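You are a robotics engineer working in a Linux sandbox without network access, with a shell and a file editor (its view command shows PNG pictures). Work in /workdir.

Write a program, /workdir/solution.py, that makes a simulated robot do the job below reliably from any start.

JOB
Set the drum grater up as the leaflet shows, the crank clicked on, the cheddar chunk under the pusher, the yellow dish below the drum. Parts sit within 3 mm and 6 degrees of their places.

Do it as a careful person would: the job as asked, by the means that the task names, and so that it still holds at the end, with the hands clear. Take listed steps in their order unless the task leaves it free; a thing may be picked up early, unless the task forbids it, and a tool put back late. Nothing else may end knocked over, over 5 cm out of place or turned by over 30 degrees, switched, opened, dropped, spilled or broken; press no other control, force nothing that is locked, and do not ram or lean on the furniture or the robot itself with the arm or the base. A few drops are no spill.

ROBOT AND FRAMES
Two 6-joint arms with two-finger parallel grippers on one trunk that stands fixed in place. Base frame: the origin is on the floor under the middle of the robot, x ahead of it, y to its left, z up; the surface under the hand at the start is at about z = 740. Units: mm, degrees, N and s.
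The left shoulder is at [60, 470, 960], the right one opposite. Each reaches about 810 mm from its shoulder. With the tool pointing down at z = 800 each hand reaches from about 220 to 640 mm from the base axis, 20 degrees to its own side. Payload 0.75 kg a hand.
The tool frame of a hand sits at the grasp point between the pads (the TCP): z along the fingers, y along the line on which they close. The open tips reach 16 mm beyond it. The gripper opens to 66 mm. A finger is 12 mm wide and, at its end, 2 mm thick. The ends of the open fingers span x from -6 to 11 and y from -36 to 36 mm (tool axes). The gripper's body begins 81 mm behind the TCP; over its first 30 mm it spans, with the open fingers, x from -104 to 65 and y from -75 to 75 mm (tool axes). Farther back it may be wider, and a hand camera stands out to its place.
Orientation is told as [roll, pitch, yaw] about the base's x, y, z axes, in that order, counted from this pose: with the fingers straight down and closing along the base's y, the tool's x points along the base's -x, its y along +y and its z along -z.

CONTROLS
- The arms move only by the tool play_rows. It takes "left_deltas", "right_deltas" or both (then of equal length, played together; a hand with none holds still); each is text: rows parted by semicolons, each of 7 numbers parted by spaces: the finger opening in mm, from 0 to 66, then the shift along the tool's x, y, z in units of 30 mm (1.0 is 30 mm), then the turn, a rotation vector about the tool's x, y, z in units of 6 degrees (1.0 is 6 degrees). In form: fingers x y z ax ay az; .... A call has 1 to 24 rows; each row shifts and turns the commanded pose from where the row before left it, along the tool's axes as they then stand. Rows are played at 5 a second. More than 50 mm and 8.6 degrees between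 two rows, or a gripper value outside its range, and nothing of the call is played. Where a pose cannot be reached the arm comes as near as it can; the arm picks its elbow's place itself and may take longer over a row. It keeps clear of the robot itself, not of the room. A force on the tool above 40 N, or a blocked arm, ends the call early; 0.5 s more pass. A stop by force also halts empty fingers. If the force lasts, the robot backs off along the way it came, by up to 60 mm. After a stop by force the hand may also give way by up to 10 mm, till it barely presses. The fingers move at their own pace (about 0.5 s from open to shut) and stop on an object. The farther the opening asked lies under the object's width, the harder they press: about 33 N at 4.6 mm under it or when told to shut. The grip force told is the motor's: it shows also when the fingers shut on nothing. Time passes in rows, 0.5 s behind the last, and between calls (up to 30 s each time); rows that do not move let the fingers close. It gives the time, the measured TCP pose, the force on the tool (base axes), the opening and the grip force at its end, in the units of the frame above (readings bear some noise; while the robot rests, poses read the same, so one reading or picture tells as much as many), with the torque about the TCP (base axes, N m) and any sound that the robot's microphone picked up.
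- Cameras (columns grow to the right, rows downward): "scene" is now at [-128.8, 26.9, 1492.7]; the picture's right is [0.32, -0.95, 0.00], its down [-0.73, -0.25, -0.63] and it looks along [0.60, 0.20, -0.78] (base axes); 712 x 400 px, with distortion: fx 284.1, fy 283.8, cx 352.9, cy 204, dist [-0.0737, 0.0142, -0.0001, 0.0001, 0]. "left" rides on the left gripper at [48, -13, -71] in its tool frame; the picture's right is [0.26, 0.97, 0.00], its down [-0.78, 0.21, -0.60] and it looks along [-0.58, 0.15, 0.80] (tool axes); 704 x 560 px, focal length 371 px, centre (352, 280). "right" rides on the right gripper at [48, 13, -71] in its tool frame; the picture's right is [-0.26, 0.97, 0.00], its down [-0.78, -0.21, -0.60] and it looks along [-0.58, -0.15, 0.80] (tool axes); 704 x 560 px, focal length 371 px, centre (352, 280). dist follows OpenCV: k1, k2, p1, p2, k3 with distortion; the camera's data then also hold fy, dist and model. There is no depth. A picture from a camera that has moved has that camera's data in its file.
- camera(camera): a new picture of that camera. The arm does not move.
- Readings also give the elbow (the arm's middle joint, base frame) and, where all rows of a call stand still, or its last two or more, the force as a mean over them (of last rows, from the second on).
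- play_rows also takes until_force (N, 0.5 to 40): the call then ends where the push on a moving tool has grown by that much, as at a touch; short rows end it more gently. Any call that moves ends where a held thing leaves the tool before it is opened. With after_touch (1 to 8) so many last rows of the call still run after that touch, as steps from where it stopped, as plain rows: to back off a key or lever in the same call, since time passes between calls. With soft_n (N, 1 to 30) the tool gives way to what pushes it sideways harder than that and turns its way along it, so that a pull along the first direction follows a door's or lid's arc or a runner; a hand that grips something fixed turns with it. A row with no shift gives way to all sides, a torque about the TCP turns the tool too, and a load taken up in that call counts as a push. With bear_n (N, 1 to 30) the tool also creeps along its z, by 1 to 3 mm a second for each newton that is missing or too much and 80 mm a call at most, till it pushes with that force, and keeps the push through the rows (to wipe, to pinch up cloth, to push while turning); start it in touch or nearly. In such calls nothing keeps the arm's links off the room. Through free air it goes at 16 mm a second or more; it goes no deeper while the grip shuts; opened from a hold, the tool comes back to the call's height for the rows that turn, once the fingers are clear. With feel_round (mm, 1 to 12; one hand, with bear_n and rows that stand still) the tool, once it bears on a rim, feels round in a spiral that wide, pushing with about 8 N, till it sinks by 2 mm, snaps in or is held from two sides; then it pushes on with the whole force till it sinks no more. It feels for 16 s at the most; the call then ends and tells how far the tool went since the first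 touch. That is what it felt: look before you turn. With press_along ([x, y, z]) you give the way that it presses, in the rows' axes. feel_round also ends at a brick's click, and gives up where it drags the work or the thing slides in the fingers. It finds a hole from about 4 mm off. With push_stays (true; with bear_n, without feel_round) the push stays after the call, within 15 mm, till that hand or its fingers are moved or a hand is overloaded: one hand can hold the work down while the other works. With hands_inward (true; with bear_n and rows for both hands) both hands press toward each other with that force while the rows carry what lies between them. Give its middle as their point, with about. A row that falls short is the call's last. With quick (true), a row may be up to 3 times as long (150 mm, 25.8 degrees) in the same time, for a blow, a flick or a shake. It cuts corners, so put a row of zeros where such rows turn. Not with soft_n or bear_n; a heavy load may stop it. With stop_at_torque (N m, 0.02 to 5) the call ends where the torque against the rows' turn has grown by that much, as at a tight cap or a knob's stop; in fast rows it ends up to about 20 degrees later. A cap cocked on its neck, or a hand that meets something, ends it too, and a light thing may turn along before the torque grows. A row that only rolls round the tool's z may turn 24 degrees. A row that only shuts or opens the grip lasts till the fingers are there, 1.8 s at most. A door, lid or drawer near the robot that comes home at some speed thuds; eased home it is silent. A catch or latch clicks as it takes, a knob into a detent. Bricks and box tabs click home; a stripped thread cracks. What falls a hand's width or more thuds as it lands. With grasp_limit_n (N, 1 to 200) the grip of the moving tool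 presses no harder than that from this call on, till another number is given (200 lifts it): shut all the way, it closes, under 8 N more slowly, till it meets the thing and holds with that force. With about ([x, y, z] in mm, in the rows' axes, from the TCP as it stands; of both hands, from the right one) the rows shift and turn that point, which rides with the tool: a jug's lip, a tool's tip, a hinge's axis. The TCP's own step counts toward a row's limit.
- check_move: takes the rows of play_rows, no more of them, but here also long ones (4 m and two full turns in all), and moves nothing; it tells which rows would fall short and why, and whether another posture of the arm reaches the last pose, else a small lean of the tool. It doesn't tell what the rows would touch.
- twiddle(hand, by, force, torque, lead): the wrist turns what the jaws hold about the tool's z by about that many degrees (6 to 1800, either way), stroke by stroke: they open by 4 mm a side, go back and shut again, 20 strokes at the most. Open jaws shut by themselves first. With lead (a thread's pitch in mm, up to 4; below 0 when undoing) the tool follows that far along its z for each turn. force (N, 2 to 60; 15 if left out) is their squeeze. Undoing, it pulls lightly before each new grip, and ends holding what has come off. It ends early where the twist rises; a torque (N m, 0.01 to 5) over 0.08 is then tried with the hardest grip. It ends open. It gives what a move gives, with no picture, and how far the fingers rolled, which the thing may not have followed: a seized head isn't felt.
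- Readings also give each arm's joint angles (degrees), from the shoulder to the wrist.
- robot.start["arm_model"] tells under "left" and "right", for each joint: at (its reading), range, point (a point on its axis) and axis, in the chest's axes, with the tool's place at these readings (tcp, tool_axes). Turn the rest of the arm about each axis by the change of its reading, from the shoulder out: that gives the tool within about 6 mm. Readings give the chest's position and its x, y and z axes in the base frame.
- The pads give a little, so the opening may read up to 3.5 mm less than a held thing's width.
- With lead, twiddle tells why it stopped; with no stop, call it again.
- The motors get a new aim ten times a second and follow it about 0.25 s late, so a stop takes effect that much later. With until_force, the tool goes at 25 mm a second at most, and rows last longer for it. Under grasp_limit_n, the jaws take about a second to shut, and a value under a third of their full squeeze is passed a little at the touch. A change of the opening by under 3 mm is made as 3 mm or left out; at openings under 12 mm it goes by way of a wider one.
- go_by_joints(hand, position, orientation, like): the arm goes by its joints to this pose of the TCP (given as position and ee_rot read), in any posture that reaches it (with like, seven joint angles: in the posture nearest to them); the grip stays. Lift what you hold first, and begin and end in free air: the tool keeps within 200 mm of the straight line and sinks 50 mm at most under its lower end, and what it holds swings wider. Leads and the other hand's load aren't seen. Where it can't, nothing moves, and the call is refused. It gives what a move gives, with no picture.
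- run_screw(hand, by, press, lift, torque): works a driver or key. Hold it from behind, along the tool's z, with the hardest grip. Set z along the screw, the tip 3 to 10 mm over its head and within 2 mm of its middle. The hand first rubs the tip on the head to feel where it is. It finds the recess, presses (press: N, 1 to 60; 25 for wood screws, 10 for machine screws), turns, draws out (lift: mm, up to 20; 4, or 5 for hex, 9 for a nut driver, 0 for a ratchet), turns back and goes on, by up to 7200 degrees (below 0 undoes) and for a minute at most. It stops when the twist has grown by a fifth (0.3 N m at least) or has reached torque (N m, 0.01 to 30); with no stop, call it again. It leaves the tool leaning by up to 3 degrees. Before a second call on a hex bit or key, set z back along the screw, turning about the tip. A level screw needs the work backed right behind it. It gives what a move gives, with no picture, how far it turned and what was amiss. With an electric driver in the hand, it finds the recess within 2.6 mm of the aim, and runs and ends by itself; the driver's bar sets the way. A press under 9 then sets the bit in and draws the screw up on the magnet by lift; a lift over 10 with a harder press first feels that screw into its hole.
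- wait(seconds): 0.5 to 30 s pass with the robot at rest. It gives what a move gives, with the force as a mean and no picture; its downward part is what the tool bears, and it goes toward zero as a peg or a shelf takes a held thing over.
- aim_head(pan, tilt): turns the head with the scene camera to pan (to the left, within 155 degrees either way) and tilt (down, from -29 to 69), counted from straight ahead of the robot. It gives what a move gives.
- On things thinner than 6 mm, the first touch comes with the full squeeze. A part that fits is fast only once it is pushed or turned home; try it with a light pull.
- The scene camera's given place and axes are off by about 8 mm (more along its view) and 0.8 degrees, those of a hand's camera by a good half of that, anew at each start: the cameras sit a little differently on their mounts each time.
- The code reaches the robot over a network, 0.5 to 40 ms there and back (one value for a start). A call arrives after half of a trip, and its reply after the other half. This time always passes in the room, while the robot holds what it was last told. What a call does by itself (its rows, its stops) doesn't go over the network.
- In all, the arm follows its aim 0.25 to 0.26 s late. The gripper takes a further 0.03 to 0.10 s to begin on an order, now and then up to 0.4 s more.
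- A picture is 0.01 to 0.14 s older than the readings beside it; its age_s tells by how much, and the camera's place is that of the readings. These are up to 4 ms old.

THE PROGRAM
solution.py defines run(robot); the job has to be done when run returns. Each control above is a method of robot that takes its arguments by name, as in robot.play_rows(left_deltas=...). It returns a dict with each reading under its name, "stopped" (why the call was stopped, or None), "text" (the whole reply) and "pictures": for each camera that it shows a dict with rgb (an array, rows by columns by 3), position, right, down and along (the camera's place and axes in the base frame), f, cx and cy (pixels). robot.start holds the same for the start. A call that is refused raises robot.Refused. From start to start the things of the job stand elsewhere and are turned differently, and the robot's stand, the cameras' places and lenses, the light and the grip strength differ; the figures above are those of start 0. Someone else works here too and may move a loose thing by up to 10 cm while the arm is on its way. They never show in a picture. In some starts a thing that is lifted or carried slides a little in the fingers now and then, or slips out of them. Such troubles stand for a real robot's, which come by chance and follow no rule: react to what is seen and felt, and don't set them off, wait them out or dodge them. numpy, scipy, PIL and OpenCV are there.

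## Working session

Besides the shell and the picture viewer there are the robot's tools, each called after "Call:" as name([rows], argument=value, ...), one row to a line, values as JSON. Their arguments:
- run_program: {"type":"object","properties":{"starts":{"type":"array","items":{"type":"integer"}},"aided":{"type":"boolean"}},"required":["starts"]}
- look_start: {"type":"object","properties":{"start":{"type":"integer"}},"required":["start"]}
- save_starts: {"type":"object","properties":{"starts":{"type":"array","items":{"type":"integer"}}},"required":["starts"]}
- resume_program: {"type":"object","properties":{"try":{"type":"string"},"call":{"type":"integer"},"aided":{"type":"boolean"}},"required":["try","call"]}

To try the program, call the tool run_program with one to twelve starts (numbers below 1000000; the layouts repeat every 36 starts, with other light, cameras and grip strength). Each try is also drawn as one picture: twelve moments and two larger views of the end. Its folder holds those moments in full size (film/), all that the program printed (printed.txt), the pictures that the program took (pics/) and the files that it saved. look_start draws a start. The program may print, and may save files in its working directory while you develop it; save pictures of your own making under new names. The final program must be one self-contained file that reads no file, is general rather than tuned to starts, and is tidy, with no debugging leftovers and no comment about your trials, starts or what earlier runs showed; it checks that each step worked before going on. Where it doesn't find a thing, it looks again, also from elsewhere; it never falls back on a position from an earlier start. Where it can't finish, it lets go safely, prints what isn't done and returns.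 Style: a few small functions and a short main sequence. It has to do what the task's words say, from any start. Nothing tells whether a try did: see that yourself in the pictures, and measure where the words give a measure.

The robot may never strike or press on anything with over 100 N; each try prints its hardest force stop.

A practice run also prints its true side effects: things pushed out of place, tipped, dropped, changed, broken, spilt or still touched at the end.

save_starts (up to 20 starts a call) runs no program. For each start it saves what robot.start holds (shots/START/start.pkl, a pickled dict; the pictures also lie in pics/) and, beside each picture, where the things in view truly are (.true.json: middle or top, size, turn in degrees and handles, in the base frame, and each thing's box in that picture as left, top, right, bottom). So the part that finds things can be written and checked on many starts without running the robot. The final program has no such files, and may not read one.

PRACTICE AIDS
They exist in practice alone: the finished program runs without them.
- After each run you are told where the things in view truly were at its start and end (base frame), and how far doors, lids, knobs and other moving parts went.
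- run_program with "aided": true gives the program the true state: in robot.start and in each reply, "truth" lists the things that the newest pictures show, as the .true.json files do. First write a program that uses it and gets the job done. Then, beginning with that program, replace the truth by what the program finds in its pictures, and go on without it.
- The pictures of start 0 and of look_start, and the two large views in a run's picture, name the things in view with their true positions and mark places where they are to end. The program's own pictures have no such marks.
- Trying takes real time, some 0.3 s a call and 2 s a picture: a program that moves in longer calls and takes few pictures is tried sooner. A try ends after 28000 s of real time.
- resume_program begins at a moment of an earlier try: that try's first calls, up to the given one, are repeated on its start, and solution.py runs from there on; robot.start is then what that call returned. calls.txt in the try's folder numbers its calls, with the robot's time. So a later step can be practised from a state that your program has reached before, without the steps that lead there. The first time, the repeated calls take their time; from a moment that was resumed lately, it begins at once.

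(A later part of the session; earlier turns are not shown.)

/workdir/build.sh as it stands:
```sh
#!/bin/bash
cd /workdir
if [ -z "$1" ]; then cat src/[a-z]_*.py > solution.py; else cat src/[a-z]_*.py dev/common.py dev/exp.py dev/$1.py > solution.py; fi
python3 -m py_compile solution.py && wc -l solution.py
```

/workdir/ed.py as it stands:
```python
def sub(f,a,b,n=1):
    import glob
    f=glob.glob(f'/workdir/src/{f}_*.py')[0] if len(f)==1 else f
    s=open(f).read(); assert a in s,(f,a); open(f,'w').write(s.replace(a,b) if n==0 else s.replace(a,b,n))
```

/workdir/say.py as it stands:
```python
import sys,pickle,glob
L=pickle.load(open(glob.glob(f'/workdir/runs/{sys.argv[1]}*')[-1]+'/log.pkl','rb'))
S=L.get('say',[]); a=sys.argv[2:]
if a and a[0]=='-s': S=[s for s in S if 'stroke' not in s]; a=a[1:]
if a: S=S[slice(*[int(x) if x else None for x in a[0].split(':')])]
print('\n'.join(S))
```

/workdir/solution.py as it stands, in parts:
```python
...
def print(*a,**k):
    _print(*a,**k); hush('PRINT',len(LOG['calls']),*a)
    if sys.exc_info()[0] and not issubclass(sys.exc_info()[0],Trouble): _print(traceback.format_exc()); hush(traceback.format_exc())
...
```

Call:
run_program(starts=[165,166,167,168,169,170])

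```text
start 165: the program ran to its end; ended at 6317 s after 1716 calls; force stops 0; side effects: gr housing is still touched; picture: runs/038_start165/film.png
truly, at the start (base frame, mm): grater base middle [491.0, -21.0, 760.0], turned 113.0 degrees; grater column middle [433.0, -187.0, 777.0], turned -99.0 degrees; grater housing middle [582.0, 208.0, 790.0], turned -45.0 degrees; shredding drum middle [325.0, -50.0, 795.0], turned -55.0 degrees; cheddar chunk middle [470.0, 191.0, 761.0], turned -60.0 degrees; feed chute middle [349.0, -148.0, 770.0], turned 36.0 degrees; food pusher middle [599.0, -179.0, 773.0], turned -84.0 degrees; yellow dish middle [357.0, 177.0, 761.0], turned -114.0 degrees; grater crank middle [614.0, -261.0, 752.0], turned -163.0 degrees; cinnamon tin middle [485.0, 320.0, 748.0], turned 0.0 degrees; yellow mailer right inner wall middle [441.0, 427.0, 741.0], turned to 0.0 degrees (shut 90.0, open 0.0)
truly, at the end (base frame, mm): grater base middle [491.0, -21.0, 760.0], turned 113.0 degrees; grater column middle [475.0, 16.0, 793.0], turned -68.0 degrees; shredding drum middle [325.0, -50.0, 795.0], turned -55.0 degrees; cheddar chunk middle [470.0, 191.0, 761.0], turned -60.0 degrees; feed chute middle [349.0, -148.0, 770.0], turned 36.0 degrees; food pusher middle [599.0, -179.0, 773.0], turned -84.0 degrees; yellow dish middle [357.0, 177.0, 761.0], turned -114.0 degrees; grater crank middle [614.0, -261.0, 752.0], turned -163.0 degrees; yellow mailer right inner wall middle [441.0, 427.0, 741.0], turned to 0.0 degrees (shut 90.0, open 0.0); cinnamon tin middle [485.0, 320.0, 748.0], turned 0.0 degrees; yellow mailer right wall top middle [441.0, 459.0, 741.0], turned to 0.0 degrees (shut 90.0, open 0.0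); yellow mailer right outer wall middle [441.0, 492.0, 741.0], turned to -0.0 degrees (shut 90.0, open 0.0); yellow mailer right front ear middle [358.0, 501.0, 741.0], turned to -0.0 degrees (shut 90.0, open 0.0); yellow mailer right back ear middle [523.0, 501.0, 741.0], turned to 0.0 degrees (shut 90.0, open 0.0); yellow mailer middle [441.0, 610.0, 741.0], turned -90.0 degrees; yellow mailer front wall middle [357.0, 610.0, 741.0], turned to 0.0 degrees (shut 90.0, open 0.0)
truly, parts that move: yellow mailer right inner wall turns from 90 (shut) to 0 (open) degrees: 0 at the start, 0 to 0 on the way, 0 at the end; yellow mailer right wall top turns from 90 (shut) to 0 (open) degrees: 0 at the start, 0 to 0 on the way, 0 at the end; yellow mailer right outer wall turns from 90 (shut) to 0 (open) degrees: -0 at the start, -0 to -0 on the way, -0 at the end; yellow mailer right front ear turns from 90 (shut) to 0 (open) degrees: -0 at the start, -0 to -0 on the way, -0 at the end; yellow mailer right back ear turns from 90 (shut) to 0 (open) degrees: 0 at the start, 0 to 0 on the way, 0 at the end; yellow mailer front wall turns from 90 (shut) to 0 (open) degrees: 0 at the start, 0 to 0 on the way, 0 at the end; yellow mailer right lid wing turns from 90 (shut) to 0 (open) degrees: 0 at the start, 0 to 0 on the way, 0 at the end; yellow mailer back wall turns from 90 (shut) to 0 (open) degrees: -0 at the start, -0 to -0 on the way, -0 at the end
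Looking again: stopped in row 6 (left hand): the held thing left the tool; the commanded pose is now the measured one.
Looking again: cannot find the housing.
Looking again: cannot find the housing.
Looking again: cannot find the housing.
Looking again: cannot find the housing.
Looking again: cannot find the housing.
Looking again: cannot find the housing.
Looking again: cannot find the housing.
Looking again: cannot find the housing.
Looking again: cannot find the housing.
Looking again: cannot find the housing.
Looking again: cannot find the housing.
Looking again: cannot find the housing.
Looking again: cannot find the housing.
Looking again: cannot find the housing.
Looking again: cannot find the housing.
Looking again: cannot find the housing.
Looking again: cannot find the housing.
Looking again: cannot find the housing.
Looking again: cannot find the housing.
Looking again: cannot find the housing.
Looking again: cannot find the housing.
Looking again: cannot find the housing.
Looking again: cannot find the housing.
Not done: housing, drum, crank, cheddar, chute, pusher, dish

start 166: the program ran to its end; ended at 1095 s after 505 calls; force stops 0; side effects: none; picture: runs/038_start166/film.png
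truly, at the start (base frame, mm): grater base middle [536.0, -3.0, 760.0], turned 97.0 degrees; grater column middle [430.0, -9.0, 777.0], turned -38.0 degrees; grater housing middle [581.0, 234.0, 790.0], turned 160.0 degrees; shredding drum middle [479.0, 201.0, 795.0], turned 174.0 degrees; cheddar chunk middle [345.0, 55.0, 761.0], turned 75.0 degrees; feed chute middle [447.0, -234.0, 770.0], turned -36.0 degrees; food pusher middle [348.0, -202.0, 773.0], turned 90.0 degrees; yellow dish middle [375.0, 223.0, 761.0], turned 166.0 degrees; grater crank middle [603.0, -217.0, 752.0], turned 72.0 degrees; cinnamon tin middle [485.0, 320.0, 748.0], turned 0.0 degrees; yellow mailer right inner wall middle [441.0, 427.0, 741.0], turned to 0.0 degrees (shut 90.0, open 0.0)
truly, at the end (base frame, mm): grater base middle [536.0, -3.0, 760.0], turned 97.0 degrees; grater column middle [531.0, 37.0, 793.0], turned -83.0 degrees; grater housing middle [532.0, 36.0, 861.0], turned 98.0 degrees; shredding drum middle [531.0, 36.0, 865.0], turned -172.0 degrees; cheddar chunk middle [531.0, 36.0, 914.0], turned 98.0 degrees; feed chute middle [532.0, 36.0, 930.0], turned -82.0 degrees; food pusher middle [531.0, 35.0, 968.0], turned 98.0 degrees; yellow dish middle [542.0, -53.0, 777.0], turned 167.0 degrees; grater crank middle [522.0, 99.0, 831.0], turned -171.0 degrees; yellow mailer right inner wall middle [441.0, 427.0, 741.0], turned to 0.0 degrees (shut 90.0, open 0.0); cinnamon tin middle [485.0, 320.0, 748.0], turned 0.0 degrees; yellow mailer right wall top middle [441.0, 459.0, 741.0], turned to 0.0 degrees (shut 90.0, open 0.0); yellow mailer right outer wall middle [441.0, 492.0, 741.0], turned to -0.0 degrees (shut 90.0, open 0.0); yellow mailer right front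 ear middle [358.0, 501.0, 741.0], turned to -0.0 degrees (shut 90.0, open 0.0); yellow mailer right back ear middle [523.0, 501.0, 741.0], turned to 0.0 degrees (shut 90.0, open 0.0); yellow mailer front wall middle [357.0, 610.0, 741.0], turned to 0.0 degrees (shut 90.0, open 0.0)
truly, parts that move: yellow mailer right inner wall turns from 90 (shut) to 0 (open) degrees: 0 at the start, 0 to 0 on the way, 0 at the end; yellow mailer right wall top turns from 90 (shut) to 0 (open) degrees: 0 at the start, 0 to 0 on the way, 0 at the end; yellow mailer right outer wall turns from 90 (shut) to 0 (open) degrees: -0 at the start, -0 to -0 on the way, -0 at the end; yellow mailer right front ear turns from 90 (shut) to 0 (open) degrees: -0 at the start, -0 to -0 on the way, -0 at the end; yellow mailer right back ear turns from 90 (shut) to 0 (open) degrees: 0 at the start, 0 to 0 on the way, 0 at the end; yellow mailer front wall turns from 90 (shut) to 0 (open) degrees: 0 at the start, 0 to 0 on the way, 0 at the end; yellow mailer right lid wing turns from 90 (shut) to 0 (open) degrees: 0 at the start, 0 to 0 on the way, 0 at the end; yellow mailer back wall turns from 90 (shut) to 0 (open) degrees: -0 at the start, -0 to -0 on the way, -0 at the end
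Looking again: stopped in row 8 (left hand): the held thing left the tool; the commanded pose is now the measured one.

start 167: the program ran to its end; ended at 965 s after 444 calls; force stops 0; side effects: none; picture: runs/038_start167/film.png
truly, at the start (base frame, mm): grater base middle [474.0, -38.0, 760.0], turned 91.0 degrees; grater column middle [333.0, -87.0, 777.0], turned -33.0 degrees; grater housing middle [519.0, 167.0, 790.0], turned -139.0 degrees; shredding drum middle [373.0, 195.0, 795.0], turned 154.0 degrees; cheddar chunk middle [400.0, -173.0, 761.0], turned 10.0 degrees; feed chute middle [488.0, -273.0, 770.0], turned 165.0 degrees; food pusher middle [308.0, -304.0, 773.0], turned -72.0 degrees; yellow dish middle [310.0, 57.0, 761.0], turned -79.0 degrees; grater crank middle [302.0, -193.0, 752.0], turned 12.0 degrees; cinnamon tin middle [385.0, 270.0, 748.0], turned 0.0 degrees; leaflet middle [709.0, -31.0, 873.0], turned -86.0 degrees; yellow mailer right inner wall middle [341.0, 377.0, 741.0], turned to 0.0 degrees (shut 90.0, open 0.0); yellow mailer right wall top middle [341.0, 409.0, 741.0], turned to 0.0 degrees (shut 90.0, open 0.0)
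truly, at the end (base frame, mm): grater base middle [474.0, -38.0, 760.0], turned 91.0 degrees; grater column middle [473.0, 2.0, 793.0], turned 91.0 degrees; grater housing middle [473.0, 1.0, 861.0], turned 92.0 degrees; shredding drum middle [473.0, 1.0, 865.0], turned 176.0 degrees; cheddar chunk middle [473.0, 1.0, 914.0], turned -88.0 degrees; feed chute middle [473.0, 1.0, 930.0], turned 92.0 degrees; food pusher middle [473.0, 1.0, 968.0], turned -88.0 degrees; yellow dish middle [476.0, -89.0, 777.0], turned -91.0 degrees; grater crank middle [472.0, 65.0, 831.0], turned 0.0 degrees; yellow mailer right inner wall middle [341.0, 377.0, 741.0], turned to 0.0 degrees (shut 90.0, open 0.0); yellow mailer right wall top middle [341.0, 409.0, 741.0], turned to 0.0 degrees (shut 90.0, open 0.0); yellow mailer right back ear middle [423.0, 451.0, 741.0], turned to 0.0 degrees (shut 90.0, open 0.0); yellow mailer right outer wall middle [341.0, 442.0, 741.0], turned to -0.0 degrees (shut 90.0, open 0.0); cinnamon tin middle [375.0, 273.0, 748.0], turned -6.0 degrees; yellow mailer right lid wing middle [506.0, 461.0, 741.0], turned to 0.0 degrees (shut 90.0, open 0.0); yellow mailer right front ear middle [258.0, 451.0, 741.0], turned to -0.0 degrees (shut 90.0, open 0.0)
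truly, parts that move: yellow mailer right inner wall turns from 90 (shut) to 0 (open) degrees: 0 at the start, 0 to 0 on the way, 0 at the end; yellow mailer right wall top turns from 90 (shut) to 0 (open) degrees: 0 at the start, 0 to 0 on the way, 0 at the end; yellow mailer right back ear turns from 90 (shut) to 0 (open) degrees: 0 at the start, 0 to 0 on the way, 0 at the end; yellow mailer right outer wall turns from 90 (shut) to 0 (open) degrees: -0 at the start, -0 to -0 on the way, -0 at the end; yellow mailer right lid wing turns from 90 (shut) to 0 (open) degrees: 0 at the start, 0 to 0 on the way, 0 at the end; yellow mailer right front ear turns from 90 (shut) to 0 (open) degrees: -0 at the start, -0 to -0 on the way, -0 at the end; yellow mailer front wall turns from 90 (shut) to 0 (open) degrees: 0 at the start, 0 to 0 on the way, 0 at the end; yellow mailer lid turns from 90 (shut) to 0 (open) degrees: -0 at the start, -0 to -0 on the way, -0 at the end
Looking again: stopped in row 7 (left hand): the held thing left the tool; the commanded pose is now the measured one.

start 168: the program ran to its end; ended at 992 s after 449 calls; force stops 0; side effects: none; picture: runs/038_start168/film.png
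truly, at the start (base frame, mm): grater base middle [486.0, 73.0, 760.0], turned -90.0 degrees; grater column middle [524.0, -85.0, 777.0], turned -30.0 degrees; grater housing middle [537.0, 351.0, 790.0], turned -93.0 degrees; shredding drum middle [420.0, 295.0, 795.0], turned 168.0 degrees; cheddar chunk middle [605.0, 114.0, 761.0], turned -37.0 degrees; feed chute middle [290.0, 137.0, 770.0], turned 18.0 degrees; food pusher middle [425.0, -101.0, 773.0], turned -41.0 degrees; yellow dish middle [321.0, 358.0, 761.0], turned 96.0 degrees; grater crank middle [310.0, 2.0, 752.0], turned -155.0 degrees; cinnamon tin middle [435.0, 420.0, 748.0], turned 0.0 degrees; yellow mailer right inner wall middle [391.0, 527.0, 741.0], turned to 0.0 degrees (shut 90.0, open 0.0); yellow mailer right wall top middle [391.0, 559.0, 741.0], turned to 0.0 degrees (shut 90.0, open 0.0); yellow mailer right outer wall middle [391.0, 592.0, 741.0], turned to -0.0 degrees (shut 90.0, open 0.0); yellow mailer right back ear middle [473.0, 601.0, 741.0], turned to 0.0 degrees (shut 90.0, open 0.0); yellow mailer right front ear middle [308.0, 601.0, 741.0], turned to -0.0 degrees (shut 90.0, open 0.0); yellow mailer right lid wing middle [556.0, 611.0, 741.0], turned to 0.0 degrees (shut 90.0, open 0.0)
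truly, at the end (base frame, mm): grater base middle [486.0, 73.0, 760.0], turned -90.0 degrees; grater column middle [486.0, 33.0, 793.0], turned 90.0 degrees; grater housing middle [486.0, 33.0, 861.0], turned -90.0 degrees; shredding drum middle [486.0, 34.0, 865.0], turned 178.0 degrees; cheddar chunk middle [486.0, 34.0, 914.0], turned -90.0 degrees; feed chute middle [487.0, 33.0, 930.0], turned 90.0 degrees; food pusher middle [485.0, 33.0, 968.0], turned 90.0 degrees; yellow dish middle [485.0, 124.0, 777.0], turned -175.0 degrees; grater crank middle [486.0, -30.0, 831.0], turned 115.0 degrees; cinnamon tin middle [435.0, 420.0, 748.0], turned 0.0 degrees; yellow mailer right inner wall middle [391.0, 527.0, 741.0], turned to 0.0 degrees (shut 90.0, open 0.0); yellow mailer right wall top middle [391.0, 559.0, 741.0], turned to 0.0 degrees (shut 90.0, open 0.0); yellow mailer right outer wall middle [391.0, 592.0, 741.0], turned to -0.0 degrees (shut 90.0, open 0.0); yellow mailer right back ear middle [473.0, 601.0, 741.0], turned to 0.0 degrees (shut 90.0, open 0.0); yellow mailer right front ear middle [308.0, 601.0, 741.0], turned to -0.0 degrees (shut 90.0, open 0.0); yellow mailer right lid wing middle [556.0, 611.0, 741.0], turned to 0.0 degrees (shut 90.0, open 0.0)
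truly, parts that move: yellow mailer right inner wall turns from 90 (shut) to 0 (open) degrees: 0 at the start, 0 to 0 on the way, 0 at the end; yellow mailer right wall top turns from 90 (shut) to 0 (open) degrees: 0 at the start, 0 to 0 on the way, 0 at the end; yellow mailer right outer wall turns from 90 (shut) to 0 (open) degrees: -0 at the start, -0 to -0 on the way, -0 at the end; yellow mailer right back ear turns from 90 (shut) to 0 (open) degrees: 0 at the start, 0 to 0 on the way, 0 at the end; yellow mailer right front ear turns from 90 (shut) to 0 (open) degrees: -0 at the start, -0 to -0 on the way, -0 at the end; yellow mailer right lid wing turns from 90 (shut) to 0 (open) degrees: 0 at the start, 0 to 0 on the way, 0 at the end
Looking again: the cheddar is not where it was.

start 169: the program ran to its end; ended at 2833 s after 955 calls; force stops 0; side effects: none; picture: runs/038_start169/film.png
truly, at the start (base frame, mm): grater base middle [508.0, 3.0, 760.0], turned -86.0 degrees; grater column middle [291.0, -154.0, 777.0], turned 67.0 degrees; grater housing middle [518.0, 204.0, 790.0], turned -10.0 degrees; shredding drum middle [302.0, -81.0, 795.0], turned 159.0 degrees; cheddar chunk middle [286.0, 51.0, 761.0], turned -7.0 degrees; feed chute middle [387.0, 38.0, 770.0], turned 46.0 degrees; food pusher middle [341.0, -220.0, 773.0], turned 96.0 degrees; yellow dish middle [387.0, 228.0, 761.0], turned 92.0 degrees; grater crank middle [437.0, -195.0, 752.0], turned 92.0 degrees
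truly, at the end (base frame, mm): grater base middle [508.0, 3.0, 760.0], turned -86.0 degrees; grater column middle [511.0, -37.0, 793.0], turned -86.0 degrees; grater housing middle [511.0, -37.0, 861.0], turned -86.0 degrees; shredding drum middle [511.0, -37.0, 865.0], turned -175.0 degrees; cheddar chunk middle [512.0, -36.0, 919.0], turned 95.0 degrees; feed chute middle [500.0, 179.0, 770.0], turned 12.0 degrees; food pusher middle [341.0, -220.0, 773.0], turned 96.0 degrees; yellow dish middle [387.0, 228.0, 761.0], turned 92.0 degrees; grater crank middle [521.0, -100.0, 832.0], turned 5.0 degrees; cinnamon tin middle [435.0, 370.0, 748.0], turned 0.0 degrees; yellow mailer right inner wall middle [391.0, 477.0, 741.0], turned to 0.0 degrees (shut 90.0, open 0.0); yellow mailer right wall top middle [391.0, 509.0, 741.0], turned to 0.0 degrees (shut 90.0, open 0.0); yellow mailer right outer wall middle [391.0, 542.0, 741.0], turned to -0.0 degrees (shut 90.0, open 0.0); yellow mailer right back ear middle [473.0, 551.0, 741.0], turned to 0.0 degrees (shut 90.0, open 0.0); yellow mailer right front ear middle [308.0, 551.0, 741.0], turned to -0.0 degrees (shut 90.0, open 0.0); yellow mailer right lid wing middle [556.0, 561.0, 741.0], turned to 0.0 degrees (shut 90.0, open 0.0)
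truly, parts that move: yellow mailer right inner wall turns from 90 (shut) to 0 (open) degrees: 0 at the start, 0 to 0 on the way, 0 at the end; yellow mailer right wall top turns from 90 (shut) to 0 (open) degrees: 0 at the start, 0 to 0 on the way, 0 at the end; yellow mailer right outer wall turns from 90 (shut) to 0 (open) degrees: -0 at the start, -0 to -0 on the way, -0 at the end; yellow mailer right back ear turns from 90 (shut) to 0 (open) degrees: 0 at the start, 0 to 0 on the way, 0 at the end; yellow mailer right front ear turns from 90 (shut) to 0 (open) degrees: -0 at the start, -0 to -0 on the way, -0 at the end; yellow mailer right lid wing turns from 90 (shut) to 0 (open) degrees: 0 at the start, 0 to 0 on the way, 0 at the end; yellow mailer front wall turns from 90 (shut) to 0 (open) degrees: 0 at the start, 0 to 0 on the way, 0 at the end
Looking again: cannot make out the cheddar.
Looking again: the fingers missed the cheddar.
Looking again: cannot make room.
Looking again: cannot make room.
Looking again: cannot make room.
Looking again: cannot make room.
Looking again: cannot make room.
Looking again: cannot make room.
Looking again: cannot make room.
Looking again: cannot make room.
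Looking again: cannot make room.
Looking again: cannot make room.
Looking again: cannot make room.
Looking again: cannot make room.
Looking again: cannot make room.
Looking again: cannot make room.
Looking again: cannot make room.
Looking again: cannot make room.
Looking again: cannot make room.
Looking again: cannot make room.
Looking again: cannot make room.
Looking again: cannot make room.
Looking again: cannot make room.
Looking again: cannot make room.
Not done: cheddar, chute, pusher, dish

start 170: the program ran to its end; ended at 976 s after 472 calls; force stops 0; side effects: none; picture: runs/038_start170/film.png
truly, at the start (base frame, mm): grater base middle [472.0, 69.0, 760.0], turned 133.0 degrees; grater column middle [304.0, -220.0, 777.0], turned 149.0 degrees; grater housing middle [523.0, 255.0, 790.0], turned 78.0 degrees; shredding drum middle [420.0, 244.0, 795.0], turned 14.0 degrees; cheddar chunk middle [400.0, -93.0, 761.0], turned 34.0 degrees; feed chute middle [311.0, 79.0, 770.0], turned -123.0 degrees; food pusher middle [307.0, -113.0, 773.0], turned -12.0 degrees; yellow dish middle [327.0, 246.0, 761.0], turned -90.0 degrees; grater crank middle [534.0, -142.0, 752.0], turned -120.0 degrees; cinnamon tin middle [435.0, 370.0, 748.0], turned 0.0 degrees; yellow mailer right inner wall middle [391.0, 477.0, 741.0], turned to 0.0 degrees (shut 90.0, open 0.0); yellow mailer right wall top middle [391.0, 509.0, 741.0], turned to 0.0 degrees (shut 90.0, open 0.0); leaflet middle [713.0, 35.0, 873.0], turned -84.0 degrees; yellow mailer right outer wall middle [391.0, 542.0, 741.0], turned to -0.0 degrees (shut 90.0, open 0.0); yellow mailer right front ear middle [308.0, 551.0, 741.0], turned to -0.0 degrees (shut 90.0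, open 0.0); yellow mailer right back ear middle [473.0, 551.0, 741.0], turned to 0.0 degrees (shut 90.0, open 0.0)
truly, at the end (base frame, mm): grater base middle [472.0, 69.0, 760.0], turned 133.0 degrees; grater column middle [445.0, 97.0, 793.0], turned -47.0 degrees; grater housing middle [445.0, 97.0, 861.0], turned 133.0 degrees; shredding drum middle [444.0, 97.0, 865.0], turned -135.0 degrees; cheddar chunk middle [445.0, 97.0, 914.0], turned -47.0 degrees; feed chute middle [445.0, 97.0, 930.0], turned 133.0 degrees; food pusher middle [444.0, 96.0, 968.0], turned -47.0 degrees; yellow dish middle [507.0, 32.0, 777.0], turned 6.0 degrees; grater crank middle [401.0, 144.0, 831.0], turned 8.0 degrees; cinnamon tin middle [435.0, 370.0, 748.0], turned 0.0 degrees; yellow mailer right inner wall middle [391.0, 477.0, 741.0], turned to 0.0 degrees (shut 90.0, open 0.0); yellow mailer right wall top middle [391.0, 509.0, 741.0], turned to 0.0 degrees (shut 90.0, open 0.0); yellow mailer right outer wall middle [391.0, 542.0, 741.0], turned to -0.0 degrees (shut 90.0, open 0.0); yellow mailer right back ear middle [473.0, 551.0, 741.0], turned to 0.0 degrees (shut 90.0, open 0.0); yellow mailer right front ear middle [308.0, 551.0, 741.0], turned to -0.0 degrees (shut 90.0, open 0.0); yellow mailer right lid wing middle [556.0, 561.0, 741.0], turned to 0.0 degrees (shut 90.0, open 0.0)
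truly, parts that move: yellow mailer right inner wall turns from 90 (shut) to 0 (open) degrees: 0 at the start, 0 to 0 on the way, 0 at the end; yellow mailer right wall top turns from 90 (shut) to 0 (open) degrees: 0 at the start, 0 to 0 on the way, 0 at the end; yellow mailer right outer wall turns from 90 (shut) to 0 (open) degrees: -0 at the start, -0 to -0 on the way, -0 at the end; yellow mailer right front ear turns from 90 (shut) to 0 (open) degrees: -0 at the start, -0 to -0 on the way, -0 at the end; yellow mailer right back ear turns from 90 (shut) to 0 (open) degrees: 0 at the start, 0 to 0 on the way, 0 at the end; yellow mailer right lid wing turns from 90 (shut) to 0 (open) degrees: 0 at the start, 0 to 0 on the way, 0 at the end; yellow mailer front wall turns from 90 (shut) to 0 (open) degrees: 0 at the start, 0 to 0 on the way, 0 at the end
```

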